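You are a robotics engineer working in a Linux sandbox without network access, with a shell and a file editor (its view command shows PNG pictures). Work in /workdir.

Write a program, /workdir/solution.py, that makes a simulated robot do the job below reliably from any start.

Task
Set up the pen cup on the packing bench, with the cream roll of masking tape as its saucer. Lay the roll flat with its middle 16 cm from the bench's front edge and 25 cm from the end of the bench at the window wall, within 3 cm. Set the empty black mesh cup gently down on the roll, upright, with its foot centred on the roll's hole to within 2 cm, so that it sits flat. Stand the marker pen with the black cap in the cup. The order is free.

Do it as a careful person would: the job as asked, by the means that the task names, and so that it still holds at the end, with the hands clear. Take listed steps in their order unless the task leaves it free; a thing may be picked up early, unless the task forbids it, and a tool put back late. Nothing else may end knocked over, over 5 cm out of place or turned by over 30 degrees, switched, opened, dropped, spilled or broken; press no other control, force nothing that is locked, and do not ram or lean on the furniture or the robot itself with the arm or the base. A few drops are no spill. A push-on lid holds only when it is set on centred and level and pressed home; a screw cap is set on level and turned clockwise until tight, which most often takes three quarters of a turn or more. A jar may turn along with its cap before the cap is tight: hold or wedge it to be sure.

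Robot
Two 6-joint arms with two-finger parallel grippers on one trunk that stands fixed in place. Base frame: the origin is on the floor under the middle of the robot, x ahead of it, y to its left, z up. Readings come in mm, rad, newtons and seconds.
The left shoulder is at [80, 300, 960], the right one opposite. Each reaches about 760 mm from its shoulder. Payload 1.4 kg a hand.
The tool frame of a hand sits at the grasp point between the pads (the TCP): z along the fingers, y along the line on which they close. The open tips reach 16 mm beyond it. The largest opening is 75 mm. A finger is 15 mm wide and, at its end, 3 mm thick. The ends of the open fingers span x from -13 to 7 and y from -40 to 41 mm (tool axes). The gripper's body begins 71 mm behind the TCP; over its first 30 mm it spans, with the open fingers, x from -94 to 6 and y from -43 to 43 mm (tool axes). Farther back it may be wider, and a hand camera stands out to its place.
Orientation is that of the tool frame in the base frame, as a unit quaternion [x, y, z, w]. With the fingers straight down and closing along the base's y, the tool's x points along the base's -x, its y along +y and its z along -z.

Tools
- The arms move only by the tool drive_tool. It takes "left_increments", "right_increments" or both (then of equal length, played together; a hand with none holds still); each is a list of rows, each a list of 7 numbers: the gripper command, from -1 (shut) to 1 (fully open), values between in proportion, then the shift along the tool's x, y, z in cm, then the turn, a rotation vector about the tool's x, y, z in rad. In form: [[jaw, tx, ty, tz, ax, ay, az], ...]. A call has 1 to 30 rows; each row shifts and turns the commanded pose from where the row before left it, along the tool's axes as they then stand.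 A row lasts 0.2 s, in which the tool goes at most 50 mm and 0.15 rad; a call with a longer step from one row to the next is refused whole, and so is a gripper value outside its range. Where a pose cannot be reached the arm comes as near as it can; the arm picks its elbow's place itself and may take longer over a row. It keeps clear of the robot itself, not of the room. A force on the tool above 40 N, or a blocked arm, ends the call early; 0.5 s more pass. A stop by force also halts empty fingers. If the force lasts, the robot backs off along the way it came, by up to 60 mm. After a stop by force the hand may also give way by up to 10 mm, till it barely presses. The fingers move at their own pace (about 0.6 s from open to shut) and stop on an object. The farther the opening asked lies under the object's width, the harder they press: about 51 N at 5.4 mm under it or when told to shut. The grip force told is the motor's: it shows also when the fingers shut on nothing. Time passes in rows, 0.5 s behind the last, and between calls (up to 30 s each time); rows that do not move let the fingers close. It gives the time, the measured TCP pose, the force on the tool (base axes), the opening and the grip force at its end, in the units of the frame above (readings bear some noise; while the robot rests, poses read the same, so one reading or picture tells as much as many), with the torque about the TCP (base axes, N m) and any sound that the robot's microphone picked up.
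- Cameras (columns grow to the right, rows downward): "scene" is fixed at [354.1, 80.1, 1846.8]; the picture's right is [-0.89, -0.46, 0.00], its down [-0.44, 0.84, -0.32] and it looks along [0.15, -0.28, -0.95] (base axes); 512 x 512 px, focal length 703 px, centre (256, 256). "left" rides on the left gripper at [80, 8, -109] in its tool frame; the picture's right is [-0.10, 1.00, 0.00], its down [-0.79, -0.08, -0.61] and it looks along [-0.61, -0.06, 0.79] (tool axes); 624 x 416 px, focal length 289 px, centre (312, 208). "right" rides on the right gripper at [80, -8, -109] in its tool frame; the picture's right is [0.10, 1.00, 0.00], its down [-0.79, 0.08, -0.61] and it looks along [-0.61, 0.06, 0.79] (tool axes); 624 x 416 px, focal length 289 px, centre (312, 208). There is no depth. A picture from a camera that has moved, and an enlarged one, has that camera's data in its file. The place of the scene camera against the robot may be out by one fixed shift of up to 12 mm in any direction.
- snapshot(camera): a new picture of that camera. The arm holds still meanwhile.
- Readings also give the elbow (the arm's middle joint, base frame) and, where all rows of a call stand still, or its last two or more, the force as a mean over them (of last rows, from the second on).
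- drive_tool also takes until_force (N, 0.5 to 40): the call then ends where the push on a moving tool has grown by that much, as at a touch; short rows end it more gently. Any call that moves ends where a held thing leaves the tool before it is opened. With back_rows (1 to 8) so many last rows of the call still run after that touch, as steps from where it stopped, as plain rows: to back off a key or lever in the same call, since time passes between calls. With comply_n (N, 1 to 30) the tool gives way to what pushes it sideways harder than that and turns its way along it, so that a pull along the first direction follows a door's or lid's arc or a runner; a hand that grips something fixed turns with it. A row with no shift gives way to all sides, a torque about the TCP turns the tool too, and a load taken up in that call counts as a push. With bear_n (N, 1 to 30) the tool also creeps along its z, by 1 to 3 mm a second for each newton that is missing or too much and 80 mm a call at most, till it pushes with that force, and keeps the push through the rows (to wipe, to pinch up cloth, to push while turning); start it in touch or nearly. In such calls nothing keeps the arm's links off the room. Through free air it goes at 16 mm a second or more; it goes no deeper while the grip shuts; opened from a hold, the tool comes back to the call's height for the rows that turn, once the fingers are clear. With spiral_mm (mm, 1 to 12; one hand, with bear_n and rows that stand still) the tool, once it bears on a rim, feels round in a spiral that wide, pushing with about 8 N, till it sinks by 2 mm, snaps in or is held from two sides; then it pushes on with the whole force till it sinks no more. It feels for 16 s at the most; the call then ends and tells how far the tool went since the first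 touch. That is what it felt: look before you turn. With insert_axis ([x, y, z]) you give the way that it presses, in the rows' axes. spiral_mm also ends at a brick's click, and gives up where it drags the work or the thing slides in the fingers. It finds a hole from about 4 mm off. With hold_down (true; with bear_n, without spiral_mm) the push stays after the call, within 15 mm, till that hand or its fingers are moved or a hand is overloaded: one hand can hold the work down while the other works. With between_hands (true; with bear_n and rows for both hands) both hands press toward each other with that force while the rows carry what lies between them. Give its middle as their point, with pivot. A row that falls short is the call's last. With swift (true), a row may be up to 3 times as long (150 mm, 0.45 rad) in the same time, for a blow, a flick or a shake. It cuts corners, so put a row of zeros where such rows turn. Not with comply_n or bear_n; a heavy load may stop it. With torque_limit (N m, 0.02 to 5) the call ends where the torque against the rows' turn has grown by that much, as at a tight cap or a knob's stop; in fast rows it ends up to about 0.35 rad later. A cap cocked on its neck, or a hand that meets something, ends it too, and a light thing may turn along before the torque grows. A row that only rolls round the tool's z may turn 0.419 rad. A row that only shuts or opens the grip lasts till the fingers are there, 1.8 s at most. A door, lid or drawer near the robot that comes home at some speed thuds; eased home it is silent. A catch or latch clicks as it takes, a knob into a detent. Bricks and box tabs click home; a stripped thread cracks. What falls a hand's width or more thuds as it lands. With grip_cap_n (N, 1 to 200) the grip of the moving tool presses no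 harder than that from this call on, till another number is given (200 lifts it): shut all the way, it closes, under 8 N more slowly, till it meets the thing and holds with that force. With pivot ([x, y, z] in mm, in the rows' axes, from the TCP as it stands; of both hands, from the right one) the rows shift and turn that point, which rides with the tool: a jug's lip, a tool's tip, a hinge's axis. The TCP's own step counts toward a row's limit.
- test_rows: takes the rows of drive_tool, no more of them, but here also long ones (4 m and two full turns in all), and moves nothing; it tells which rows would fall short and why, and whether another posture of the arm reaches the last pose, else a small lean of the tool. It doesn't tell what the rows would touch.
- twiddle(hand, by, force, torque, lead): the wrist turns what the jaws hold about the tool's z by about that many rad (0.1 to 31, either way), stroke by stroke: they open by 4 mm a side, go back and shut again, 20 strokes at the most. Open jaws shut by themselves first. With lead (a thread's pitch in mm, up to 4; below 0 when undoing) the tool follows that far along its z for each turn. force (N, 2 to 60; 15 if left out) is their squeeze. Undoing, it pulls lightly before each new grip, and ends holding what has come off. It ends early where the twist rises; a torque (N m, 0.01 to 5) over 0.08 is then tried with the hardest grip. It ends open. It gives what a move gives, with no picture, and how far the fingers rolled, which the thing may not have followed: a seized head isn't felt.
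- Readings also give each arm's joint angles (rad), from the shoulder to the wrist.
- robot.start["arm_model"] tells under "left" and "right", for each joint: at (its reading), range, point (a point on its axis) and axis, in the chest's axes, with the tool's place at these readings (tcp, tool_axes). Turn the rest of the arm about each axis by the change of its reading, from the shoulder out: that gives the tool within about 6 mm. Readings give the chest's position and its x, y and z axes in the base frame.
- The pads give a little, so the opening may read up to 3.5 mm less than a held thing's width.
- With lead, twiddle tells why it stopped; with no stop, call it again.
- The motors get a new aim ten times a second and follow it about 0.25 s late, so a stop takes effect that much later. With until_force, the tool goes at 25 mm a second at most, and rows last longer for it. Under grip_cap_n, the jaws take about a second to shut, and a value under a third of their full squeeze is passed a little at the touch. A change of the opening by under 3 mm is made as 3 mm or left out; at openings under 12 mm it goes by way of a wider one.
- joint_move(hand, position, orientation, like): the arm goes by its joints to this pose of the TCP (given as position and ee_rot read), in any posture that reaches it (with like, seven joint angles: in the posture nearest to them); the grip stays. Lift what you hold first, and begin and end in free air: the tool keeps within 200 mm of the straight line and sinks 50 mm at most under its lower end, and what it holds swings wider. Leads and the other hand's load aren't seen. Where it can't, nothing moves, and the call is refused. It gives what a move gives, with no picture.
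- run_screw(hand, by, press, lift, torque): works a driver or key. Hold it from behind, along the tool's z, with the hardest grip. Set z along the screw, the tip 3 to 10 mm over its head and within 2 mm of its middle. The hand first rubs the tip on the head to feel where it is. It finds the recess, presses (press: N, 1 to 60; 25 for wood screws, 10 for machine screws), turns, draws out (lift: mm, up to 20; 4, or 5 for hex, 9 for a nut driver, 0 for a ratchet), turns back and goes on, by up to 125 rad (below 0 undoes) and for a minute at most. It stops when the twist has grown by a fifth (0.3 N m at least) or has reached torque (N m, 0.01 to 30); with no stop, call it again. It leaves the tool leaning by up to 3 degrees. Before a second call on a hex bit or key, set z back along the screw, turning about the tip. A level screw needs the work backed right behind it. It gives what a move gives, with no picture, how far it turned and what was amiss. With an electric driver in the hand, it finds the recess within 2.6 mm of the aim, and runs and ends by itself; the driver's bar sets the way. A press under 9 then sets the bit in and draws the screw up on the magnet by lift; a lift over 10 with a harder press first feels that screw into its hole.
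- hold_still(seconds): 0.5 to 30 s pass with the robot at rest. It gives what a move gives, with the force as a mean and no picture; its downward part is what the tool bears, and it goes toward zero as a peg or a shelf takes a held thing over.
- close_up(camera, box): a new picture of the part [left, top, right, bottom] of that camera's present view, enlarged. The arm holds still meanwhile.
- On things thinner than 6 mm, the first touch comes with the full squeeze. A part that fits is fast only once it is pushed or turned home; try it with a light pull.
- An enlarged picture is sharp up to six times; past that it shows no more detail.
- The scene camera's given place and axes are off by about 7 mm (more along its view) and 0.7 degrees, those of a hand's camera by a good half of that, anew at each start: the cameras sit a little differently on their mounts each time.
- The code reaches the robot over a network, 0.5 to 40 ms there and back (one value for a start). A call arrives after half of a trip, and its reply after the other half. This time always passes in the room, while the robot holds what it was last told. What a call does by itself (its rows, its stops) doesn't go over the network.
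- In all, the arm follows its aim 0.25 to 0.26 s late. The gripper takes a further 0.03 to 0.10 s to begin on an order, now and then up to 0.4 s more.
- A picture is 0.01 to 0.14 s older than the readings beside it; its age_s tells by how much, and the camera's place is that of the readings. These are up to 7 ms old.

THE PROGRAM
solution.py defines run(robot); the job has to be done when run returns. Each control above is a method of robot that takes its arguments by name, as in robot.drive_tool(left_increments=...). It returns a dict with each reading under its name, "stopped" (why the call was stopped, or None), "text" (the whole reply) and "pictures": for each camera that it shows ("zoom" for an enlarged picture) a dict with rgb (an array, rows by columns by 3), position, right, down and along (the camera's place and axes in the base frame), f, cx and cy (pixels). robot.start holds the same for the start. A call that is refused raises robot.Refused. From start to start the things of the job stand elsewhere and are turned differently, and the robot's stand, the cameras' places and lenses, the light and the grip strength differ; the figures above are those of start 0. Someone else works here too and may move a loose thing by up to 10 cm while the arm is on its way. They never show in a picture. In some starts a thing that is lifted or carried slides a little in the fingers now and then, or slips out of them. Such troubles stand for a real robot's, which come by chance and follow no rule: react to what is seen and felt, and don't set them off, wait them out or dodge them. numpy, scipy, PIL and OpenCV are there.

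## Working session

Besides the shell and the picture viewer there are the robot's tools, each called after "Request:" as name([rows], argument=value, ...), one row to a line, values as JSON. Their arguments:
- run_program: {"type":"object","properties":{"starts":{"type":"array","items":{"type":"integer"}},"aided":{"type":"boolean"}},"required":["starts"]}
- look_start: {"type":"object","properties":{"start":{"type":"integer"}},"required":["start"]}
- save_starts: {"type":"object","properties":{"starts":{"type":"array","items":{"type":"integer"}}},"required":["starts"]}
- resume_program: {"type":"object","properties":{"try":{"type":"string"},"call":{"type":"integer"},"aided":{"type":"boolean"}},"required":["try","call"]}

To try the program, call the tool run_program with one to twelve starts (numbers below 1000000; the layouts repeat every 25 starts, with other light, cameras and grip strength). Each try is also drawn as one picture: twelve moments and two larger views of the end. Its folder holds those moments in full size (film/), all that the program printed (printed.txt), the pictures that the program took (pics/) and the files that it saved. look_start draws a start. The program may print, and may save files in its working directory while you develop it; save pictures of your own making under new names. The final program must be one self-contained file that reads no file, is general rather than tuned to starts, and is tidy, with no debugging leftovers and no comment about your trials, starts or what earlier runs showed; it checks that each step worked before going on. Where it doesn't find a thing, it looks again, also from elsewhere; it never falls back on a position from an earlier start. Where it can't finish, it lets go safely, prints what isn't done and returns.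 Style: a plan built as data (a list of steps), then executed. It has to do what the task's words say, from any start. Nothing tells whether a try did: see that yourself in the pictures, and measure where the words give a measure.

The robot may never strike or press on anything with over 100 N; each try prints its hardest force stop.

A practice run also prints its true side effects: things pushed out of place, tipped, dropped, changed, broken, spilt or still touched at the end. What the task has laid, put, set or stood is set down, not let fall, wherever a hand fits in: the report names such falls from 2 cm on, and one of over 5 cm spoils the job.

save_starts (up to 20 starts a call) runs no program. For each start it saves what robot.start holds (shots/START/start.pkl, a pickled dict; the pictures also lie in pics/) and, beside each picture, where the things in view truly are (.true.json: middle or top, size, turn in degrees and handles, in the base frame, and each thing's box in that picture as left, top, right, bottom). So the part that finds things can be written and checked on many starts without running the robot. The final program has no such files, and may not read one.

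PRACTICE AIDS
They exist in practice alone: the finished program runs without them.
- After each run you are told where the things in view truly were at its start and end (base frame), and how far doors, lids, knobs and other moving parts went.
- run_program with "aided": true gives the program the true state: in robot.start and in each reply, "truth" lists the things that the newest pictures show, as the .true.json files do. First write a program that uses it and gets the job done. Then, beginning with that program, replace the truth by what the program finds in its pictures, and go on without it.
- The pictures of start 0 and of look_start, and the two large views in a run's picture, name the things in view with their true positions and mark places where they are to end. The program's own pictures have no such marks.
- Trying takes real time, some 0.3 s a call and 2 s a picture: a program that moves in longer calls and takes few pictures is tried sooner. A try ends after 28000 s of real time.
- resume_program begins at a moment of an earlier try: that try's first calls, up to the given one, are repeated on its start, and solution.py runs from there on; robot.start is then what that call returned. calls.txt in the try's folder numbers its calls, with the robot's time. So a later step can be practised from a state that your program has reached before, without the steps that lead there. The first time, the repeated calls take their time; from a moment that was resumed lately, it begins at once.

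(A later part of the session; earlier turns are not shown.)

Request:
run_program(starts=[112,113,114,115,116,117,118,119,120,121,122,123])

```text
start 112: the program ran to its end; ended at 170 s after 143 calls; force stops 0; side effects: none; picture: runs/017_start112/film.png
truly, at the start (base frame, mm): masking tape middle [445.0, -238.0, 862.0], turned -15.0 degrees; pen pot middle [700.0, -222.0, 899.0], turned 178.0 degrees; marker pen middle [419.0, 70.0, 859.0], turned -102.0 degrees; parcel scale tare button middle [606.0, 340.0, 914.0], slid to -0.0 (shut 0.0, open 2.0); pick-up card middle [530.0, 130.0, 850.0], turned -86.0 degrees; rubber stamp middle [690.0, 150.0, 889.0], turned -82.0 degrees; top drawer middle [611.0, 30.0, 641.0], slid to 0.0 (shut 0.0, open 328.0); parcel scale middle [805.0, 400.0, 1060.0], turned -90.0 degrees
truly, at the end (base frame, mm): masking tape middle [555.0, -48.0, 862.0], turned 0.0 degrees; pen pot middle [564.0, -55.0, 924.0], turned -155.0 degrees; marker pen middle [580.0, -65.0, 946.0], turned 144.0 degrees; pick-up card middle [530.0, 130.0, 850.0], turned -86.0 degrees; parcel scale tare button middle [606.0, 340.0, 914.0], slid to -0.0 (shut 0.0, open 2.0); rubber stamp middle [690.0, 150.0, 889.0], turned -82.0 degrees
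truly, parts that move: parcel scale tare button slides from 0 (shut) to 2 (open) mm: -0 at the start, -0 to -0 on the way, -0 at the end; top drawer slides from 0 (shut) to 328 (open) mm: 0 at the start, 0 to 0 on the way, 0 at the end; ink pad lid turns from 0 (shut) to 170 (open) degrees: 170 at the start, 170 to 170 on the way, 170 at the end; second drawer slides from 0 (shut) to 328 (open) mm: 0 at the start, 0 to 0 on the way, 0 at the end
lay the roll at its place
set the cup on the roll
stand the pen in the cup
all done

start 113: the program ran to its end; ended at 167 s after 146 calls; force stops 0; side effects: none; picture: runs/017_start113/film.png
truly, at the start (base frame, mm): masking tape middle [448.0, -249.0, 862.0], turned -155.0 degrees; pen pot middle [691.0, -153.0, 899.0], turned -8.0 degrees; marker pen middle [410.0, -66.0, 859.0], turned -85.0 degrees; pick-up card middle [530.0, 80.0, 850.0], turned -86.0 degrees; rubber stamp middle [690.0, 100.0, 889.0], turned -82.0 degrees; parcel scale middle [805.0, 350.0, 1060.0], turned -90.0 degrees; calculator middle [539.0, 15.0, 600.0], turned -60.0 degrees
truly, at the end (base frame, mm): masking tape middle [552.0, -102.0, 862.0], turned -134.0 degrees; pen pot middle [558.0, -103.0, 924.0], turned 4.0 degrees; marker pen middle [576.0, -105.0, 946.0], turned 167.0 degrees; pick-up card middle [530.0, 80.0, 850.0], turned -86.0 degrees; rubber stamp middle [690.0, 100.0, 889.0], turned -82.0 degrees
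truly, parts that move: top drawer slides from 0 (shut) to 328 (open) mm: 0 at the start, 0 to 0 on the way, 0 at the end; parcel scale tare button slides from 0 (shut) to 2 (open) mm: -0 at the start, -0 to -0 on the way, -0 at the end; ink pad lid turns from 0 (shut) to 170 (open) degrees: 170 at the start, 170 to 170 on the way, 170 at the end; second drawer slides from 0 (shut) to 328 (open) mm: 0 at the start, 0 to 0 on the way, 0 at the end
lay the roll at its place
set the cup on the roll
stand the pen in the cup
all done

start 114: the program ran to its end; ended at 261 s after 218 calls; force stops 0; side effects: none; picture: runs/017_start114/film.png
truly, at the start (base frame, mm): masking tape middle [536.0, -198.0, 862.0], turned 75.0 degrees; pen pot middle [669.0, -309.0, 899.0], turned 7.0 degrees; marker pen middle [427.0, -92.0, 859.0], turned -81.0 degrees; parcel scale tare button middle [606.0, 290.0, 914.0], slid to -0.0 (shut 0.0, open 2.0); pick-up card middle [530.0, 80.0, 850.0], turned -86.0 degrees; rubber stamp middle [690.0, 100.0, 889.0], turned -82.0 degrees; parcel scale middle [805.0, 350.0, 1060.0], turned -90.0 degrees; top drawer middle [611.0, -20.0, 641.0], slid to 0.0 (shut 0.0, open 328.0)
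truly, at the end (base frame, mm): masking tape middle [554.0, -99.0, 862.0], turned 83.0 degrees; pen pot middle [567.0, -101.0, 924.0], turned 41.0 degrees; marker pen middle [586.0, -101.0, 946.0], turned 179.0 degrees; parcel scale tare button middle [606.0, 290.0, 914.0], slid to -0.0 (shut 0.0, open 2.0); pick-up card middle [530.0, 80.0, 850.0], turned -86.0 degrees; rubber stamp middle [690.0, 100.0, 889.0], turned -82.0 degrees
truly, parts that move: parcel scale tare button slides from 0 (shut) to 2 (open) mm: -0 at the start, -0 to -0 on the way, -0 at the end; top drawer slides from 0 (shut) to 328 (open) mm: 0 at the start, 0 to 0 on the way, 0 at the end; ink pad lid turns from 0 (shut) to 170 (open) degrees: 170 at the start, 170 to 170 on the way, 170 at the end; second drawer slides from 0 (shut) to 328 (open) mm: 0 at the start, 0 to 0 on the way, 0 at the end
lay the roll at its place
the right hand was stopped: stopped in row 6 (right hand): the held thing left the tool; the commanded pose is now the measured one
lay the roll at its place
the right hand was stopped: stopped in row 6 (right hand): the held thing left the tool; the commanded pose is now the measured one
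lay the roll at its place
set the cup on the roll
stand the pen in the cup
all done

start 115: the program ran to its end; ended at 168 s after 150 calls; force stops 0; side effects: none; picture: runs/017_start115/film.png
truly, at the start (base frame, mm): masking tape middle [542.0, -155.0, 862.0], turned 116.0 degrees; pen pot middle [695.0, -228.0, 899.0], turned -150.0 degrees; marker pen middle [427.0, 37.0, 859.0], turned -95.0 degrees; pick-up card middle [530.0, 130.0, 850.0], turned -86.0 degrees; rubber stamp middle [690.0, 150.0, 889.0], turned -82.0 degrees; top drawer middle [611.0, 30.0, 641.0], slid to 0.0 (shut 0.0, open 328.0); parcel scale middle [805.0, 400.0, 1060.0], turned -90.0 degrees
truly, at the end (base frame, mm): masking tape middle [551.0, -47.0, 862.0], turned 129.0 degrees; pen pot middle [557.0, -45.0, 924.0], turned -136.0 degrees; marker pen middle [580.0, -40.0, 946.0], turned -154.0 degrees; pick-up card middle [530.0, 130.0, 850.0], turned -86.0 degrees; rubber stamp middle [690.0, 150.0, 889.0], turned -82.0 degrees
truly, parts that move: top drawer slides from 0 (shut) to 328 (open) mm: 0 at the start, 0 to 0 on the way, 0 at the end; parcel scale tare button slides from 0 (shut) to 2 (open) mm: -0 at the start, -0 to -0 on the way, -0 at the end; ink pad lid turns from 0 (shut) to 170 (open) degrees: 170 at the start, 170 to 170 on the way, 170 at the end; second drawer slides from 0 (shut) to 328 (open) mm: 0 at the start, 0 to 0 on the way, 0 at the end
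lay the roll at its place
set the cup on the roll
stand the pen in the cup
all done

start 116: the program ran to its end; ended at 170 s after 155 calls; force stops 0; side effects: none; picture: runs/017_start116/film.png
truly, at the start (base frame, mm): masking tape middle [481.0, -273.0, 862.0], turned 7.0 degrees; pen pot middle [681.0, -138.0, 899.0], turned -11.0 degrees; marker pen middle [380.0, -95.0, 859.0], turned 106.0 degrees; parcel scale tare button middle [556.0, 290.0, 914.0], slid to -0.0 (shut 0.0, open 2.0); pick-up card middle [480.0, 80.0, 850.0], turned -86.0 degrees; rubber stamp middle [640.0, 100.0, 889.0], turned -82.0 degrees; parcel scale middle [755.0, 350.0, 1060.0], turned -90.0 degrees; top drawer middle [561.0, -20.0, 641.0], slid to 0.0 (shut 0.0, open 328.0); tape dispenser middle [800.0, -230.0, 886.0], turned 0.0 degrees
truly, at the end (base frame, mm): masking tape middle [505.0, -105.0, 862.0], turned 29.0 degrees; pen pot middle [513.0, -110.0, 924.0], turned -8.0 degrees; marker pen middle [511.0, -126.0, 945.0], turned 67.0 degrees; parcel scale tare button middle [556.0, 290.0, 914.0], slid to -0.0 (shut 0.0, open 2.0); pick-up card middle [480.0, 80.0, 850.0], turned -86.0 degrees; rubber stamp middle [640.0, 100.0, 889.0], turned -82.0 degrees
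truly, parts that move: parcel scale tare button slides from 0 (shut) to 2 (open) mm: -0 at the start, -0 to -0 on the way, -0 at the end; top drawer slides from 0 (shut) to 328 (open) mm: 0 at the start, 0 to 0 on the way, 0 at the end; ink pad lid turns from 0 (shut) to 170 (open) degrees: 170 at the start, 170 to 170 on the way, 170 at the end; second drawer slides from 0 (shut) to 328 (open) mm: 0 at the start, 0 to 0 on the way, 0 at the end
lay the roll at its place
the roll has been moved by 53 mm
set the cup on the roll
stand the pen in the cup
all done

start 117: the program ran to its end; ended at 333 s after 245 calls; force stops 0; side effects: none; picture: runs/017_start117/film.png
truly, at the start (base frame, mm): masking tape middle [484.0, -130.0, 862.0], turned 94.0 degrees; pen pot middle [633.0, -194.0, 899.0], turned -33.0 degrees; marker pen middle [361.0, 21.0, 859.0], turned -80.0 degrees; pick-up card middle [480.0, 130.0, 850.0], turned -86.0 degrees; rubber stamp middle [640.0, 150.0, 889.0], turned -82.0 degrees; parcel scale middle [755.0, 400.0, 1060.0], turned -90.0 degrees; top drawer middle [561.0, 30.0, 641.0], slid to 0.0 (shut 0.0, open 328.0); tape dispenser middle [800.0, -180.0, 886.0], turned 0.0 degrees; ink pad middle [804.0, 130.0, 857.0], turned -90.0 degrees
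truly, at the end (base frame, mm): masking tape middle [504.0, -46.0, 862.0], turned 97.0 degrees; pen pot middle [512.0, -48.0, 924.0], turned 1.0 degrees; marker pen middle [405.0, 85.0, 860.0], turned -56.0 degrees; pick-up card middle [480.0, 130.0, 850.0], turned -86.0 degrees; rubber stamp middle [640.0, 150.0, 889.0], turned -82.0 degrees
truly, parts that move: top drawer slides from 0 (shut) to 328 (open) mm: 0 at the start, 0 to 0 on the way, 0 at the end; parcel scale tare button slides from 0 (shut) to 2 (open) mm: -0 at the start, -0 to -0 on the way, -0 at the end; ink pad lid turns from 0 (shut) to 170 (open) degrees: 170 at the start, 170 to 170 on the way, 170 at the end; second drawer slides from 0 (shut) to 328 (open) mm: 0 at the start, 0 to 0 on the way, 0 at the end
lay the roll at its place
set the cup on the roll
stand the pen in the cup
the pen has been moved by 62 mm
the right hand was stopped: stopped in row 7 (right hand): the held thing left the tool; the commanded pose is now the measured one
stand the pen in the cup
the right hand doesn't get where it is sent
stand the pen in the cup
the right hand doesn't get where it is sent
stand the pen in the cup
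the right hand doesn't get where it is sent
stand the pen in the cup
the right hand doesn't get where it is sent
stand the pen in the cup
the right hand doesn't get where it is sent
stand the pen in the cup
the right hand doesn't get where it is sent
not done: stand the pen in the cup

start 118: the program ran to its end; ended at 283 s after 247 calls; force stops 0; side effects: none; picture: runs/017_start118/film.png
truly, at the start (base frame, mm): masking tape middle [496.0, -233.0, 862.0], turned 65.0 degrees; pen pot middle [667.0, -259.0, 899.0], turned -69.0 degrees; marker pen middle [464.0, 56.0, 859.0], turned -100.0 degrees; parcel scale tare button middle [606.0, 290.0, 914.0], slid to -0.0 (shut 0.0, open 2.0); pick-up card middle [530.0, 80.0, 850.0], turned -86.0 degrees; rubber stamp middle [690.0, 100.0, 889.0], turned -82.0 degrees; parcel scale middle [805.0, 350.0, 1060.0], turned -90.0 degrees; top drawer middle [611.0, -20.0, 641.0], slid to 0.0 (shut 0.0, open 328.0)
truly, at the end (base frame, mm): masking tape middle [549.0, -94.0, 862.0], turned 72.0 degrees; pen pot middle [559.0, -92.0, 924.0], turned -38.0 degrees; marker pen middle [577.0, -85.0, 945.0], turned -151.0 degrees; parcel scale tare button middle [606.0, 290.0, 914.0], slid to -0.0 (shut 0.0, open 2.0); pick-up card middle [528.0, 80.0, 850.0], turned -86.0 degrees; rubber stamp middle [690.0, 100.0, 889.0], turned -82.0 degrees
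truly, parts that move: parcel scale tare button slides from 0 (shut) to 2 (open) mm: -0 at the start, -0 to -0 on the way, -0 at the end; top drawer slides from 0 (shut) to 328 (open) mm: 0 at the start, 0 to 0 on the way, 0 at the end; ink pad lid turns from 0 (shut) to 170 (open) degrees: 170 at the start, 170 to 170 on the way, 170 at the end; second drawer slides from 0 (shut) to 328 (open) mm: 0 at the start, 0 to 0 on the way, 0 at the end
lay the roll at its place
set the cup on the roll
the right hand was stopped: stopped in row 9 (right hand): the held thing left the tool; the commanded pose is now the measured one
set the cup on the roll
the right hand was stopped: stopped in row 4 (right hand): the held thing left the tool; the commanded pose is now the measured one
set the cup on the roll
set the cup on the roll
stand the pen in the cup
all done

start 119: the program ran to its end; ended at 172 s after 150 calls; force stops 0; side effects: none; picture: runs/017_start119/film.png
truly, at the start (base frame, mm): masking tape middle [558.0, -181.0, 862.0], turned 82.0 degrees; pen pot middle [696.0, -66.0, 899.0], turned 162.0 degrees; marker pen middle [427.0, -17.0, 859.0], turned -119.0 degrees; pick-up card middle [530.0, 130.0, 850.0], turned -86.0 degrees; rubber stamp middle [690.0, 150.0, 889.0], turned -82.0 degrees; top drawer middle [611.0, 30.0, 641.0], slid to 0.0 (shut 0.0, open 328.0); parcel scale middle [805.0, 400.0, 1060.0], turned -90.0 degrees
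truly, at the end (base frame, mm): masking tape middle [555.0, -50.0, 862.0], turned 94.0 degrees; pen pot middle [566.0, -47.0, 924.0], turned 166.0 degrees; marker pen middle [589.0, -44.0, 947.0], turned -155.0 degrees; pick-up card middle [530.0, 130.0, 850.0], turned -86.0 degrees; rubber stamp middle [690.0, 150.0, 889.0], turned -82.0 degrees
truly, parts that move: top drawer slides from 0 (shut) to 328 (open) mm: 0 at the start, 0 to 0 on the way, 0 at the end; parcel scale tare button slides from 0 (shut) to 2 (open) mm: -0 at the start, -0 to -0 on the way, -0 at the end; second drawer slides from 0 (shut) to 328 (open) mm: 0 at the start, 0 to 0 on the way, 0 at the end; ink pad lid turns from 0 (shut) to 170 (open) degrees: 170 at the start, 170 to 170 on the way, 170 at the end
lay the roll at its place
set the cup on the roll
stand the pen in the cup
all done

start 120: the program ran to its end; ended at 201 s after 180 calls; force stops 0; side effects: none; picture: runs/017_start120/film.png
truly, at the start (base frame, mm): masking tape middle [451.0, -175.0, 862.0], turned 115.0 degrees; pen pot middle [631.0, -207.0, 899.0], turned 14.0 degrees; marker pen middle [421.0, 49.0, 859.0], turned -59.0 degrees; parcel scale tare button middle [606.0, 340.0, 914.0], slid to -0.0 (shut 0.0, open 2.0); pick-up card middle [530.0, 130.0, 850.0], turned -86.0 degrees; rubber stamp middle [690.0, 150.0, 889.0], turned -82.0 degrees; top drawer middle [611.0, 30.0, 641.0], slid to 0.0 (shut 0.0, open 328.0); parcel scale middle [805.0, 400.0, 1060.0], turned -90.0 degrees
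truly, at the end (base frame, mm): masking tape middle [553.0, -47.0, 862.0], turned 134.0 degrees; pen pot middle [562.0, -46.0, 924.0], turned 47.0 degrees; marker pen middle [580.0, -44.0, 946.0], turned -176.0 degrees; pick-up card middle [530.0, 130.0, 850.0], turned -86.0 degrees; parcel scale tare button middle [606.0, 340.0, 914.0], slid to -0.0 (shut 0.0, open 2.0); rubber stamp middle [690.0, 150.0, 889.0], turned -82.0 degrees
truly, parts that move: parcel scale tare button slides from 0 (shut) to 2 (open) mm: -0 at the start, -0 to -0 on the way, -0 at the end; top drawer slides from 0 (shut) to 328 (open) mm: 0 at the start, 0 to 0 on the way, 0 at the end; ink pad lid turns from 0 (shut) to 170 (open) degrees: 170 at the start, 170 to 170 on the way, 170 at the end; second drawer slides from 0 (shut) to 328 (open) mm: 0 at the start, 0 to 0 on the way, 0 at the end
lay the roll at its place
the roll has been moved by 59 mm
set the cup on the roll
the right hand was stopped: stopped in row 8 (right hand): the held thing left the tool; the commanded pose is now the measured one
set the cup on the roll
stand the pen in the cup
all done

start 121: the program ran to its end; ended at 199 s after 170 calls; force stops 0; side effects: none; picture: runs/017_start121/film.png
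truly, at the start (base frame, mm): masking tape middle [459.0, -133.0, 862.0], turned 1.0 degrees; pen pot middle [585.0, -218.0, 899.0], turned -59.0 degrees; marker pen middle [366.0, 63.0, 859.0], turned 91.0 degrees; pick-up card middle [430.0, 130.0, 850.0], turned -86.0 degrees; rubber stamp middle [590.0, 150.0, 889.0], turned -82.0 degrees; parcel scale middle [705.0, 400.0, 1060.0], turned -90.0 degrees; tape dispenser middle [750.0, -180.0, 886.0], turned 0.0 degrees; ink pad middle [754.0, 130.0, 857.0], turned -90.0 degrees
truly, at the end (base frame, mm): masking tape middle [453.0, -50.0, 862.0], turned 2.0 degrees; pen pot middle [463.0, -56.0, 924.0], turned -22.0 degrees; marker pen middle [482.0, -64.0, 946.0], turned 173.0 degrees; parcel scale tare button middle [506.0, 340.0, 914.0], slid to -0.0 (shut 0.0, open 2.0); pick-up card middle [430.0, 130.0, 850.0], turned -86.0 degrees; rubber stamp middle [590.0, 150.0, 889.0], turned -82.0 degrees; parcel scale middle [705.0, 400.0, 1060.0], turned -90.0 degrees
truly, parts that move: parcel scale tare button slides from 0 (shut) to 2 (open) mm: -0 at the start, -0 to -0 on the way, -0 at the end; top drawer slides from 0 (shut) to 328 (open) mm: 0 at the start, 0 to 0 on the way, 0 at the end; ink pad lid turns from 0 (shut) to 170 (open) degrees: 170 at the start, 170 to 170 on the way, 170 at the end
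lay the roll at its place
set the cup on the roll
stand the pen in the cup
the hand doesn't see the pen
stand the pen in the cup
all done

start 122: the program ran to its end; ended at 216 s after 194 calls; force stops 0; side effects: none; picture: runs/017_start122/film.png
truly, at the start (base frame, mm): masking tape middle [540.0, -194.0, 862.0], turned -30.0 degrees; pen pot middle [700.0, -264.0, 899.0], turned 75.0 degrees; marker pen middle [437.0, 7.0, 859.0], turned 102.0 degrees; parcel scale tare button middle [606.0, 340.0, 914.0], slid to -0.0 (shut 0.0, open 2.0); pick-up card middle [530.0, 130.0, 850.0], turned -86.0 degrees; rubber stamp middle [690.0, 150.0, 889.0], turned -82.0 degrees; top drawer middle [611.0, 30.0, 641.0], slid to 0.0 (shut 0.0, open 328.0); parcel scale middle [805.0, 400.0, 1060.0], turned -90.0 degrees
truly, at the end (base frame, mm): masking tape middle [556.0, -49.0, 862.0], turned -15.0 degrees; pen pot middle [565.0, -47.0, 924.0], turned 88.0 degrees; marker pen middle [584.0, -41.0, 946.0], turned -164.0 degrees; pick-up card middle [530.0, 130.0, 850.0], turned -86.0 degrees; parcel scale tare button middle [606.0, 340.0, 914.0], slid to -0.0 (shut 0.0, open 2.0); rubber stamp middle [690.0, 150.0, 889.0], turned -82.0 degrees
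truly, parts that move: parcel scale tare button slides from 0 (shut) to 2 (open) mm: -0 at the start, -0 to -0 on the way, -0 at the end; top drawer slides from 0 (shut) to 328 (open) mm: 0 at the start, 0 to 0 on the way, 0 at the end; ink pad lid turns from 0 (shut) to 170 (open) degrees: 170 at the start, 170 to 170 on the way, 170 at the end; second drawer slides from 0 (shut) to 328 (open) mm: 0 at the start, 0 to 0 on the way, 0 at the end
lay the roll at its place
set the cup on the roll
set the cup on the roll
stand the pen in the cup
all done

start 123: the program ran to its end; ended at 168 s after 146 calls; force stops 0; side effects: none; picture: runs/017_start123/film.png
truly, at the start (base frame, mm): masking tape middle [337.0, -169.0, 862.0], turned 180.0 degrees; pen pot middle [620.0, -78.0, 899.0], turned -129.0 degrees; marker pen middle [341.0, 81.0, 859.0], turned -95.0 degrees; pick-up card middle [430.0, 130.0, 850.0], turned -86.0 degrees; rubber stamp middle [590.0, 150.0, 889.0], turned -82.0 degrees; parcel scale middle [705.0, 400.0, 1060.0], turned -90.0 degrees; tape dispenser middle [750.0, -180.0, 886.0], turned 0.0 degrees; top drawer middle [511.0, 30.0, 641.0], slid to 0.0 (shut 0.0, open 328.0); ink pad middle [754.0, 130.0, 857.0], turned -90.0 degrees
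truly, at the end (base frame, mm): masking tape middle [453.0, -50.0, 862.0], turned -172.0 degrees; pen pot middle [467.0, -54.0, 924.0], turned -125.0 degrees; marker pen middle [486.0, -57.0, 946.0], turned 166.0 degrees; parcel scale tare button middle [506.0, 340.0, 914.0], slid to -0.0 (shut 0.0, open 2.0); pick-up card middle [430.0, 130.0, 850.0], turned -86.0 degrees; rubber stamp middle [590.0, 150.0, 889.0], turned -82.0 degrees; parcel scale middle [705.0, 400.0, 1060.0], turned -90.0 degrees
truly, parts that move: top drawer slides from 0 (shut) to 328 (open) mm: 0 at the start, 0 to 0 on the way, 0 at the end; parcel scale tare button slides from 0 (shut) to 2 (open) mm: -0 at the start, -0 to -0 on the way, -0 at the end; ink pad lid turns from 0 (shut) to 170 (open) degrees: 170 at the start, 170 to 170 on the way, 170 at the end
lay the roll at its place
set the cup on the roll
stand the pen in the cup
all done
```

```bash
cd /workdir && ls && cmp solution.py good_016.py && echo same && cat runs/017_start117/printed.txt && wc -l src/*.py && tail -40 runs/017_start117/calls.txt | cut -c1-200
```

```text
build.sh
dev
good_016.py
pics
runs
shots
solution.py
src
src_011
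src_013
start0
view
same
lay the roll at its place
set the cup on the roll
stand the pen in the cup
the pen has been moved by 62 mm
the right hand was stopped: stopped in row 7 (right hand): the held thing left the tool; the commanded pose is now the measured one
stand the pen in the cup
the right hand doesn't get where it is sent
stand the pen in the cup
the right hand doesn't get where it is sent
stand the pen in the cup
the right hand doesn't get where it is sent
stand the pen in the cup
the right hand doesn't get where it is sent
stand the pen in the cup
the right hand doesn't get where it is sent
stand the pen in the cup
the right hand doesn't get where it is sent
not done: stand the pen in the cup
  373 src/1_see.py
  269 src/2_hand.py
  262 src/3_bench.py
  552 src/4_job.py
 1456 total
206 267.7 s drive_tool
207 272.7 s drive_tool
208 272.8 s snapshot
209 272.8 s snapshot
210 278.6 s drive_tool
211 278.7 s snapshot
212 283.7 s drive_tool
213 285.1 s drive_tool
214 285.8 s drive_tool
215 286.6 s drive_tool
216 287.3 s drive_tool
217 288.1 s drive_tool
218 288.8 s drive_tool
219 289.7 s drive_tool
220 292.1 s drive_tool
221 297.1 s drive_tool
222 297.2 s snapshot
223 297.6 s close_up
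224 298.2 s close_up
225 299.6 s close_up
226 300.8 s drive_tool
227 305.9 s drive_tool
228 305.9 s snapshot
229 305.9 s snapshot
230 311.7 s drive_tool
231 311.7 s snapshot
232 316.8 s drive_tool
233 318.1 s drive_tool
234 319.0 s drive_tool
235 319.8 s drive_tool
236 320.5 s drive_tool
237 321.3 s drive_tool
238 322.0 s drive_tool
239 322.9 s drive_tool
240 325.3 s drive_tool
241 330.3 s drive_tool
242 330.4 s snapshot
243 330.9 s close_up
244 331.5 s close_up
245 333.1 s close_up
```

```bash
cd /workdir && cat src/4_job.py
```

```text
# ---------------------------------------------------------------- the job

RESTS = {  # how each thing may have come to rest: range of its tilt, range of its height over the bench, samples
    ROLL: (((0, 0), (0, 0), 50000), ((4, 25), (0, 0), 250000)),
    CUP: (((0, 0), (0, 25), 50000), ((4, 35), (0, 8), 300000), ((90, 90), (0, 0), 300000),
          ((35, 88), (0, 12), 600000)),
    PEN: (((90, 90), (0, 0), 900000), ((70, 110), (0, 25), 1500000)),
}
LEVEL, ANY_WAY = (0.001, 0.001, 0.05), 0.05


class Job:
    def __init__(self, robot):
        self.robot = robot
        self.right, self.left = Hand(robot, "right"), Hand(robot, "left")
        self.hands = self.right, self.left
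        self.bench = None
        self.scene_shift = np.zeros(3)
        self.wood = None

    @property
    def things(self):
        return self.bench.things

    # -- looking

    def scene(self, box=None):
        """The scene camera's view, or a part of it enlarged, with the arms masked."""
        if box is None:
            picture = self.robot.snapshot(camera="scene")["pictures"]["scene"]
        else:
            picture = self.robot.close_up(camera="scene", box=box)["pictures"]["zoom"]
        view = View(picture, self.wood)
        view.eye = view.eye + self.scene_shift
        self.wood = self.wood or view.wood
        for hand in self.hands:
            hand.hide_from(view)
        return view

    def close_up(self, view, point, size=85.0):
        half = max(43, int(size * view.scale(point)))
        x, y = np.clip(view.project(point), half, [view.width - half, view.height - half]).astype(int).tolist()
        return self.scene([x - half, y - half, x + half, y + half])

    def mask_cup(self, view, shape):
        if shape is ROLL and CUP in self.things:
            view.hide(self.things[CUP].skin(), 2)

    def seek_in_scene(self, view, shape):
        """Looks for a thing anywhere on the bench, and measures it in an enlarged picture. It counts as askew
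        only if that fits clearly better."""
        self.mask_cup(view, shape)
        best = Thing(shape, np.zeros(3), UP)
        for tilts, lift, count in RESTS[shape]:
            swing = np.array(LEVEL if tilts[0] == tilts[1] else ANY_WAY)
            places = strewn(shape, self.bench.spot(250, 270), 330, tilts, count, lift)
            rough = view.search(shape, *places, shift=(10, 10, 6), swing=2 * swing)
            if rough.quality > 0.6 * shape.sure:
                close = self.close_up(view, rough.middle)
                self.mask_cup(close, shape)
                found = close.search_near(rough, (1.5, 1.5, 5), ANY_WAY, 2000)
                flat = close.search_near(found.levelled(), (1.5, 1.5, 5), np.array(LEVEL), 2000)
                if found.askew < 0.05:
                    flat.quality = max(flat.quality, found.quality)
                best = max(best, flat, found, key=lambda fit: fit.quality - 0.15 * (fit.askew >= 0.05))
            if best.quality > shape.sure + 0.17:
                break
        return best if best.sure else None

    def seek_by_hand(self, shape):
        """Looks for a thing with the hands' cameras, from several places."""
        for hand, back, along in ((self.right, 130, 110), (self.right, 300, 130), (self.right, 200, 300),
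                                  (self.left, 110, 420), (self.left, 260, 330)):
            spot = self.bench.spot(back, along)
            out = hand.outward(spot)
            try:
                self.travel(hand, Pose(spot - 130 * out + 175 * UP, tilted(out, np.radians(32))), 40)
            except Trouble:
                continue
            view = hand.look()
            self.mask_cup(view, shape)
            self.park(hand)
            for tilts, lift, count in RESTS[shape]:
                found = view.search_near(view.search(shape, *strewn(shape, spot, 150, tilts, count // 2, lift)), 3.0)
                if found.quality > shape.sure + 0.1 and abs(found.top - BENCH_TOP) < 160:
                    return found
        return None

    def find_bench(self):
        found = find_corner(self.scene())
        for hand in self.hands:
            found = found or find_corner(hand.look())
        if found is None:
            raise Trouble("the bench's edges are not to be seen")
        self.bench = Bench(*found)
        view = self.scene()
        roll = self.seek_in_scene(view, ROLL)
        if roll and roll.tilt < 0.1:
            # The roll's known size tells how high the camera is over the bench.
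            self.scene_shift = (BENCH_TOP + ROLL.length / 2 - roll.middle[2]) * UP
            self.bench = Bench(*(find_corner(self.scene()) or found))

    def find_pen_in_cup(self, view):
        cup, count = self.things[CUP], 60000
        ends = [cup.along(height) + level(unit(level(RANDOM.normal(size=(count, 3)))) * 30
                                          * RANDOM.uniform(size=(count, 1)) ** 0.4) for height in (-45, 49)]
        rising = unit(ends[1] - ends[0])
        axes = rising * RANDOM.choice([-1, 1], (count, 1))
        pen = self.close_up(view, cup.middle, 100).search(PEN, ends[0] + rising * PEN.length / 2, axes, 3.0, 0.05)
        return pen if pen.quality > 0.4 else None

    def survey(self):
        """Takes the hands out of the way and finds everything anew."""
        for hand in self.hands:
            self.park(hand)
        if self.bench is None:
            self.find_bench()
        known, self.bench.things = self.things, {}
        self.bench.pen_stands = False
        view = self.scene()
        try:
            for shape in (CUP, ROLL, PEN):
                found = self.seek_in_scene(view.copy(), shape)
                if shape is PEN and not (found and self.bench.gap(found.middle, self.things[CUP]) > 0):
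                    found = self.find_pen_in_cup(view)
                    self.bench.pen_stands = found is not None
                found = found or self.seek_by_hand(shape)
                if found is None:
                    raise Trouble(f"the {shape.name} is not to be found")
                self.things[shape] = found
            for shape in (ROLL, CUP, PEN):
                self.settle(self.things[shape], view.eye)
        finally:
            self.bench.things = {**known, **self.things}
        self.bench.map_clutter(view)

    def settle(self, thing, eye=None):
        """Notes a thing's place. One that is all but level is level, and as high as what bears it: that is
        surer than its size in a picture, so it is moved to that height along the line from the eye."""
        axis, middle, roll = thing.axis, thing.middle, self.things[ROLL]
        if thing.askew < (0.1 if thing.shape is PEN else 0.035):
            axis = thing.levelled().axis
            on_roll = thing.shape is not ROLL and self.bench.gap(middle, roll) < -8
            rise = BENCH_TOP + on_roll * ROLL.length + half_height(thing.shape, axis) - middle[2]
            middle = middle + rise * (UP if eye is None else (eye - middle) / (eye - middle)[2])
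        self.things[thing.shape] = Thing(thing.shape, middle, axis)

    def recheck(self, shapes):
        """Checks in the scene camera, as far as the arms let it see, that things are where they were, and
        follows those that were moved. Tells which of them it saw."""
        view, saw = self.scene(), set()
        for hand in self.hands:
            if hand.load:
                view.hide(hand.held.skin(), 5)
        for shape in (shape for shape in (CUP, PEN, ROLL) if shape in shapes):
            if CUP in shapes:
                self.mask_cup(view, shape)
            known, swing = self.things[shape], 2 * np.array(LEVEL)
            fit = view.refine(known, (5, 5, 0.5), swing)
            if fit.quality < shape.sure + 0.15:
                tilts, lift = np.degrees([known.tilt] * 2), (0, 25 * (shape is CUP))
                places = strewn(shape, known.middle, 125, tilts, 200000 if shape is PEN else 30000, lift)
                other = view.search(shape, *places, shift=(10, 10, 2), swing=swing)
                if other.quality > max(shape.sure + 0.1, fit.quality + 0.2) and other.share > 0.4:
                    fit = other
            if fit.sure:
                saw.add(shape)
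                if norm(fit.middle - known.middle) > 6 or angle_between(fit.axis, known.axis) > 0.1:
                    print(f"the {shape.name} has been moved by {norm(fit.middle - known.middle):.0f} mm")
                    self.settle(fit, view.eye)
            elif fit.share > 0.7 and fit.quality < 0.6 * shape.sure:
                raise Trouble(f"the {shape.name} is no longer where it was")
        return saw

    def sight(self, view, shape, spread):
        """Finds a resting thing in the view of a hand's camera."""
        known = self.things[shape]
        self.mask_cup(view, shape)
        swing = (0.004, 0.004, 0.04) if shape is PEN else min(0.03, spread / 250)
        seen = view.search_near(known, (spread, spread, min(spread, 12.0)), swing, 20000 if spread < 10 else 60000)
        if not seen.sure:
            tilts, count = np.degrees([known.tilt] * 2), 600000 if shape is PEN else 100000
            lift = known.bottom - BENCH_TOP + np.array([-spread, spread])
            rough = view.search(shape, *strewn(shape, known.middle, 120, tilts, count, lift), swing=swing)
            seen = view.search_near(rough, 3.0, swing)
        if not seen.sure:
            raise Trouble(f"the hand doesn't see the {shape.name}")
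        return seen

    def home_in(self, hand, shape, spread, trust):
        """Ties the hand's frame to a thing if it is seen within trust of its known place. If not, the thing
        has been moved: it is followed, and False is told."""
        view = hand.look()
        if hand.load:
            view.hide(hand.held.skin(), 4)
        seen, known = self.sight(view, shape, spread), self.things[shape]
        if seen.apart(known, trust):
            print(f"the {shape.name} has been moved by {norm(seen.middle - known.middle):.0f} mm")
            self.settle(seen)
            return False
        hand.match(seen, known, hand.pose)
        return True

    def check_load(self, hand):
        """Makes sure that the thing is still in the fingers, and measures how it sits there now."""
        shape = hand.load.shape
        if hand.opening < WIDTH[shape][0]:
            raise Trouble(f"the {shape.name} has slipped out of the fingers")
        view = hand.look()
        seen = view.search_near(hand.held, 2.5, 0.03, 6000)
        if seen.quality < 0.8 * shape.sure:
            seen = view.search_near(hand.held, 8.0, 0.15, 60000)
        if seen.quality >= 0.8 * shape.sure:
            hand.hold(seen)

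    # -- moving about

    def travel(self, hand, end, margin, pace=32.0):
        for share in (1.0, 0.75, 0.5, 0.3, 0.1):
            path = self.bench.route(hand, end, share * margin)
            if path:
                hand.follow(path, pace)
                return
        raise Trouble(f"there is no clear way for the {hand.name} hand")

    def raised(self, hand, pose, margin):
        """The pose, lifted as far as is needed to keep the hand and its load clear of everything."""
        return pose.moved(max(0.0, self.bench.lack_of(hand, pose, margin)) * UP)

    def park(self, hand):
        if hand.parked:
            return
        axes = tilted(np.array([1.0, 0, 0]), 0.5)
        rest = Pose(hand.base + [250, -10 * hand.side, 45] - hand.bias, axes @ hand.twist)
        if self.bench is None:
            risen = hand.pose.moved(max(0.0, BENCH_TOP + 125 - hand.pose.at[2]) * UP)
            hand.follow(Pose(np.array([risen.at, rest.at]), np.array([risen.axes, rest.axes])))
        else:
            self.travel(hand, rest, 28)
        if norm(hand.read.at - hand.aim.at) > 9:
            hand.aim = hand.read
        hand.parked = True

    # -- taking and putting

    def choose(self, shape, placing_for, hands, to_stand):
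        """The cheapest hand and grasp with which the thing can be both taken and put."""
        thing = self.things[shape]
        ways = grasps(shape, to_stand)
        each = [grasp.pose(thing) for grasp, _ in ways]
        poses = Pose(np.array([pose.at for pose in each]), np.array([pose.axes for pose in each]))
        hovers = np.array([grasp.hover(thing) for grasp, _ in ways])
        best = np.inf, None, None
        for hand in hands:
            costs = np.array([cost for _, cost in ways]) + strain(hand, poses, hovers) + 10 * (hand is self.left)
            able = np.flatnonzero(np.isfinite(costs))
            tips, rest = hand.hull(OPENING[shape])
            costs[able] += self.bench.crowding(poses[able].carry(rest), {shape}, 8.0)
            costs[able] += self.bench.crowding(poses[able].carry(tips), {shape}, -5.0)
            for k in np.argsort(costs):
                if costs[k] >= best[0]:
                    break
                back = poses.axes[k].T
                load = Thing(shape, back @ (thing.middle - poses.at[k]), back @ thing.axis)
                cost = costs[k] + placing_for(load, back @ UP).best(self.bench, hand, shape)[1]
                if cost < best[0]:
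                    best = cost, hand, ways[k][0]
        return best[1:]

    def can_take(self, shape, placing_for, to_stand=False):
        return self.choose(shape, placing_for, self.hands, to_stand)[0] is not None

    def stand_off(self, hand, thing, pose, margin):
        """A pose short of a grasp, within reach, from which the camera shows the whole thing."""
        out = hand.outward(pose.at)
        if thing.shape is PEN:
            shift, axes = 70 * UP - 20 * out - 10 * pose.heading, pose.axes
        else:
            back, up = (55, 65) if thing.shape is ROLL else (95, 42)
            shift = up * UP - back * pose.heading
            axes = tilted(pose.heading, min(angle_between(pose.axes[:, 2], -UP), np.radians(48)))
        for nearer, lean, share in product((0, 30, 60, 100), (0.0, 0.15, 0.3, 0.5), (1.0, 0.75)):
            off = Pose(pose.at + share * shift - nearer * out, turn(lean * np.cross(out, UP)) @ axes)
            off = self.raised(hand, off, margin)
            if hand.slack(off) > 5:
                return off
        raise Trouble(f"the {hand.name} hand has no place to see the {thing.shape.name} from")

    def first_sight(self, hand, shape, grasp):
        """Ties the hand's frame to a thing from short of the grasp; False if the thing has been moved. Unless
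        the hand sees it where it is known to be, a later picture of the scene has to show it still there."""
        thing = self.things[shape]
        margin, spread = (26, 8.0) if hand.matched else (38, 18.0)
        self.travel(hand, self.stand_off(hand, thing, grasp.pose(thing), margin), margin)
        view, pose = hand.look(), hand.pose
        saw = self.recheck(self.things)
        if self.things[shape] is not thing:
            return False
        seen = self.sight(view, shape, spread)
        if shape not in saw and (not hand.matched or seen.apart(thing, 20)):
            self.park(hand)
            if shape not in self.recheck(self.things):
                raise Trouble(f"the {shape.name} is not to be seen")
            if self.things[shape] is not thing:
                return False
        hand.match(seen, thing, pose)
        if hand.parked:
            self.travel(hand, self.stand_off(hand, thing, grasp.pose(thing), 26), 26)
        return True

    def approach(self, shape, placing_for, to_stand):
        """Brings a hand over a thing, by sight. Tells the hand, the pose for the grasp and the one over it."""
        for _ in range(4):
            hand, grasp = self.choose(shape, placing_for, self.hands, to_stand)
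            if hand is None:
                raise Trouble(f"no hand can take the {shape.name} where it is")
            self.park(self.left if hand is self.right else self.right)
            hand.set_jaw(OPENING[shape])
            if not self.first_sight(hand, shape, grasp):
                continue
            thing, grasp = self.things[shape], self.choose(shape, placing_for, (hand,), to_stand)[1]
            if grasp is None:
                continue
            pose = grasp.pose(thing)
            over = pose.moved(grasp.hover(thing))
            self.travel(hand, over, 12, 16.0)
            hand.reach(over, 4.0)
            if self.home_in(hand, shape, 4.0, 14):
                return hand, pose, over
        raise Trouble(f"the {shape.name} doesn't stay put")

    def take(self, shape, placing_for, to_stand=False):
        hand, pose, over = self.approach(shape, placing_for, to_stand)
        thing = self.things[shape]
        if shape is not PEN and thing.tilt > 0.1:
            hand.reach(over, 2.0)
            hand.reach(pose)
        elif hand.sink(pose.moved(10 * UP), 0.0) > 6:
            raise Trouble(f"the fingers met something over the {shape.name}")
        if not self.home_in(hand, shape, 2.5, 9):
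            raise Trouble(f"the {shape.name} is not between the fingers")
        miss = level(pose.at - hand.pose.at)
        if norm(miss) > 4:
            hand.reach(Pose(hand.pose.at + miss, pose.axes), 3.0, tries=2)
        if hand.sink(pose, 4.0 if shape is PEN else 0.0) > 6:
            raise Trouble(f"the fingers met something over the {shape.name}")
        hand.set_jaw(0.0)
        low, high = WIDTH[shape]
        if not low < hand.opening < high:
            raise Trouble(f"the fingers missed the {shape.name}")
        hand.hold(thing)
        was_up = hand.pose.axes.T @ UP
        hand.origin = thing, was_up, hand.bias, hand.twist
        hand.reach(hand.pose.moved(24 * UP - 4 * hand.outward(pose.at)), 5.0, 6.0)
        self.check_load(hand)
        return hand, was_up

    def carry(self, hand, placing):
        """Brings the load low over its place."""
        pose, cost = placing.best(self.bench, hand, hand.load.shape)
        if not np.isfinite(cost):
            raise Trouble(f"the {hand.load.shape.name} can't be put down as it is held")
        over = self.raised(hand, pose.moved(30 * UP), 20)
        self.travel(hand, over, 30, 16.0)
        hand.reach(over, 4.0)

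    def lower(self, hand, placing):
        """Lowers the load until its place bears it."""
        shape = hand.load.shape
        pose, _ = placing.best(self.bench, hand, shape, near=hand.pose)
        hand.reach(Pose(level(pose.at) + max(hand.pose.at[2], pose.at[2] + 16) * UP, pose.axes), 2.0)
        if hand.sink(pose.moved(-1.5 * UP), 11.0 if shape is PEN else 5.5) > 14:
            raise Trouble(f"the {shape.name} met something on its way down")

    def release(self, hand):
        """Opens the fingers and draws them off what they held."""
        thing = hand.held
        self.things[thing.shape], hand.load = thing, None
        if thing.shape is PEN and abs(thing.axis[2]) > 0.7:
            hand.set_jaw(46.0)
            hand.reach(hand.pose.moved(32 * UP - 12 * hand.pose.heading), 6.0, 6.0)
            hand.reach(hand.pose.moved(10 * UP - 60 * hand.pose.heading), 8.0)
        else:
            hand.set_jaw(hand.opening + 15)
            hand.reach(hand.pose.moved(HOVER * UP), 6.0, 6.0)

    def shift(self, shape, spot_of, pointing=None):
        """Takes a thing and puts it down flat at the spot that spot_of tells."""
        def placing_for(load, up):
            return flat_on(spot_of(), pointing)(load, up)

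        hand, was_up = self.take(shape, placing_for)
        others = set(self.things) - self.bench.riders(shape)
        self.recheck(others)
        for _ in range(3):
            spot = spot_of()
            self.carry(hand, placing_for(hand.load, was_up))
            self.check_load(hand)
            self.recheck(others)
            if norm(spot_of() - spot) < 15:
                self.lower(hand, placing_for(hand.load, was_up))
                self.release(hand)
                return
        raise Trouble(f"the place for the {shape.name} doesn't stay put")

    def give_up_load(self, hand):
        """Puts what the hand holds back where it came from, or else down where it is."""
        thing, was_up, hand.bias, hand.twist = hand.origin
        placing = flat_on(level(thing.middle) + thing.bottom * UP, thing.axis)(hand.load, was_up)
        try:
            self.carry(hand, placing)
            self.lower(hand, placing)
        except Trouble:
            if hand.opening >= WIDTH[hand.load.shape][0]:
                hand.sink(hand.pose.moved((BENCH_TOP - hand.held.bottom) * UP), 4.0)
        self.release(hand)

    def make_safe(self):
        """After trouble: puts down what a hand still holds, and draws the fingers clear."""
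        for hand in (hand for hand in self.hands if not hand.parked):
            try:
                if hand.load and hand.opening >= WIDTH[hand.load.shape][0]:
                    self.give_up_load(hand)
                else:
                    if hand.load:
                        self.things[hand.load.shape], hand.load = hand.held, None
                    hand.set_jaw(max(hand.opening, 30.0))
                    hand.reach(hand.pose.moved(HOVER * UP), 8.0, 6.0)
            except Trouble as trouble:
                hand.load = None
                print(trouble)
            hand.matched = False

    # -- the steps

    def roll_spot(self):
        blocking = self.in_the_way()
        if blocking:
            raise Trouble(f"the {blocking[0].name} is in the roll's way")
        return self.bench.goal

    def in_the_way(self):
        return [shape for shape in (PEN, CUP) if self.bench.gap(self.bench.goal, self.things[shape]) < ROLL.radius + 4]

    def set_aside(self, shape):
        """Puts the cup or the pen on a free place near an arm, where it is easy to take again."""
        def bother(rest):
            base = min((hand.base for hand in self.hands), key=lambda base: norm(base - rest.middle))
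            way = level(rest.middle - base)
            return max(norm(way), 400) + 0.2 * norm(rest.middle - now) + 60 * unit(way) @ rest.axis

        now = self.things[shape].middle
        axes = (self.bench.ways[1], -self.bench.ways[1]) if shape is PEN else (UP,)
        rests = [Thing(shape, self.bench.spot(back, along) + half_height(shape, axis) * UP, axis)
                 for back in range(35, 300, 35) for along in range(65, 480, 35) for axis in axes]
        for rest in sorted((rest for rest in rests if self.bench.has_room(rest, 35)), key=bother)[:24]:
            spot = level(rest.middle) + BENCH_TOP * UP
            if norm(rest.middle - now) > 25 and self.can_take(shape, flat_on(spot, rest.axis)):
                self.shift(shape, lambda: spot, rest.axis)
                return
        raise Trouble(f"the {shape.name} can't be put aside")

    def roll_lies(self):
        roll = self.things[ROLL]
        return roll.tilt < 0.07 and norm(level(roll.middle - self.bench.goal)) < 18

    def lay_roll(self):
        roll = self.things[ROLL]
        covering = [shape for shape in (PEN, CUP) if self.bench.gap(roll.middle, self.things[shape]) < ROLL.radius - 8]
        blocking = [shape for shape in covering + self.in_the_way() if shape is CUP or not self.bench.pen_stands]
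        if blocking:
            self.set_aside(blocking[0])
        else:
            self.shift(ROLL, self.roll_spot)

    def cup_sits(self):
        offset = self.things[CUP].foot - self.things[ROLL].along(ROLL.length / 2)
        if self.things[CUP].tilt > 0.06:
            return False
        return norm(offset) < 19.5 if self.bench.pen_stands else norm(offset) < 15 and offset @ self.bench.ways[0] > 3

    def set_cup(self):
        if not self.bench.pen_stands and self.bench.gap(self.things[ROLL].middle, self.things[PEN]) < CUP.radius + 4:
            self.set_aside(PEN)
        else:
            self.shift(CUP, lambda: self.things[ROLL].along(ROLL.length / 2) + CUP_OFFSET * self.bench.ways[0])

    def into_cup(self, load, was_up=None):
        cup = self.things[CUP]
        return into(cup, unit(level(cup.middle - self.things[ROLL].middle)))(load, was_up)

    def stand_pen(self):
        if not self.can_take(PEN, self.into_cup, to_stand=True):
            self.set_aside(PEN)
            return
        hand, _ = self.take(PEN, self.into_cup, to_stand=True)
        self.recheck({CUP})
        placing = self.into_cup(hand.load)
        pose, cost = placing.best(self.bench, hand, PEN)
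        if not np.isfinite(cost):
            raise Trouble("the pen can't be stood up as it is held")
        # The wrist sags anew when it is raised, so the cup is measured from near that posture, with room to spare.
        dip = max(0.0, angle_between(pose.axes[:, 2], -UP) - np.radians(56)) * np.cross(UP, pose.heading)
        before = self.raised(hand, Pose(pose.at + 12 * UP - 100 * pose.heading, turn(dip) @ pose.axes), 40)
        self.travel(hand, before, 40, 14.0)
        self.check_load(hand)
        if not self.home_in(hand, CUP, 12.0, 30):
            raise Trouble("the cup is no longer on the roll")
        placing = self.into_cup(hand.load)
        pose, _ = placing.best(self.bench, hand, PEN, near=hand.pose)
        over = pose.moved(placing.lift * UP)
        hand.reach(Pose(level(hand.pose.at) + over.at[2] * UP, pose.axes), 5.0, 16.0)
        self.check_load(hand)
        pose, _ = self.into_cup(hand.load).best(self.bench, hand, PEN, near=hand.pose)
        hand.reach(pose.moved(placing.lift * UP), 3.0, 14.0)
        self.lower(hand, self.into_cup(hand.load))
        self.release(hand)


@dataclass
class Step:
    name: str
    done: Callable[[], bool]
    do: Callable[[], None]
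    tries: int = 7


def run(robot):
    job = Job(robot)
    plan = [
        Step("lay the roll at its place", job.roll_lies, job.lay_roll),
        Step("set the cup on the roll", job.cup_sits, job.set_cup),
        Step("stand the pen in the cup", lambda: job.bench.pen_stands, job.stand_pen),
    ]
    left, blind = plan, 0
    while blind < 3:
        try:
            job.survey()
            left, blind = [step for step in plan if not step.done()], 0
            if not left or left[0].tries == 0:
                break
            left[0].tries -= 1
            print(left[0].name)
            left[0].do()
        except (Trouble, robot.Refused) as trouble:
            print(trouble)
            blind += 1
            job.make_safe()
    for step in left:
        print("not done:", step.name)
    if not left:
        print("all done")
```

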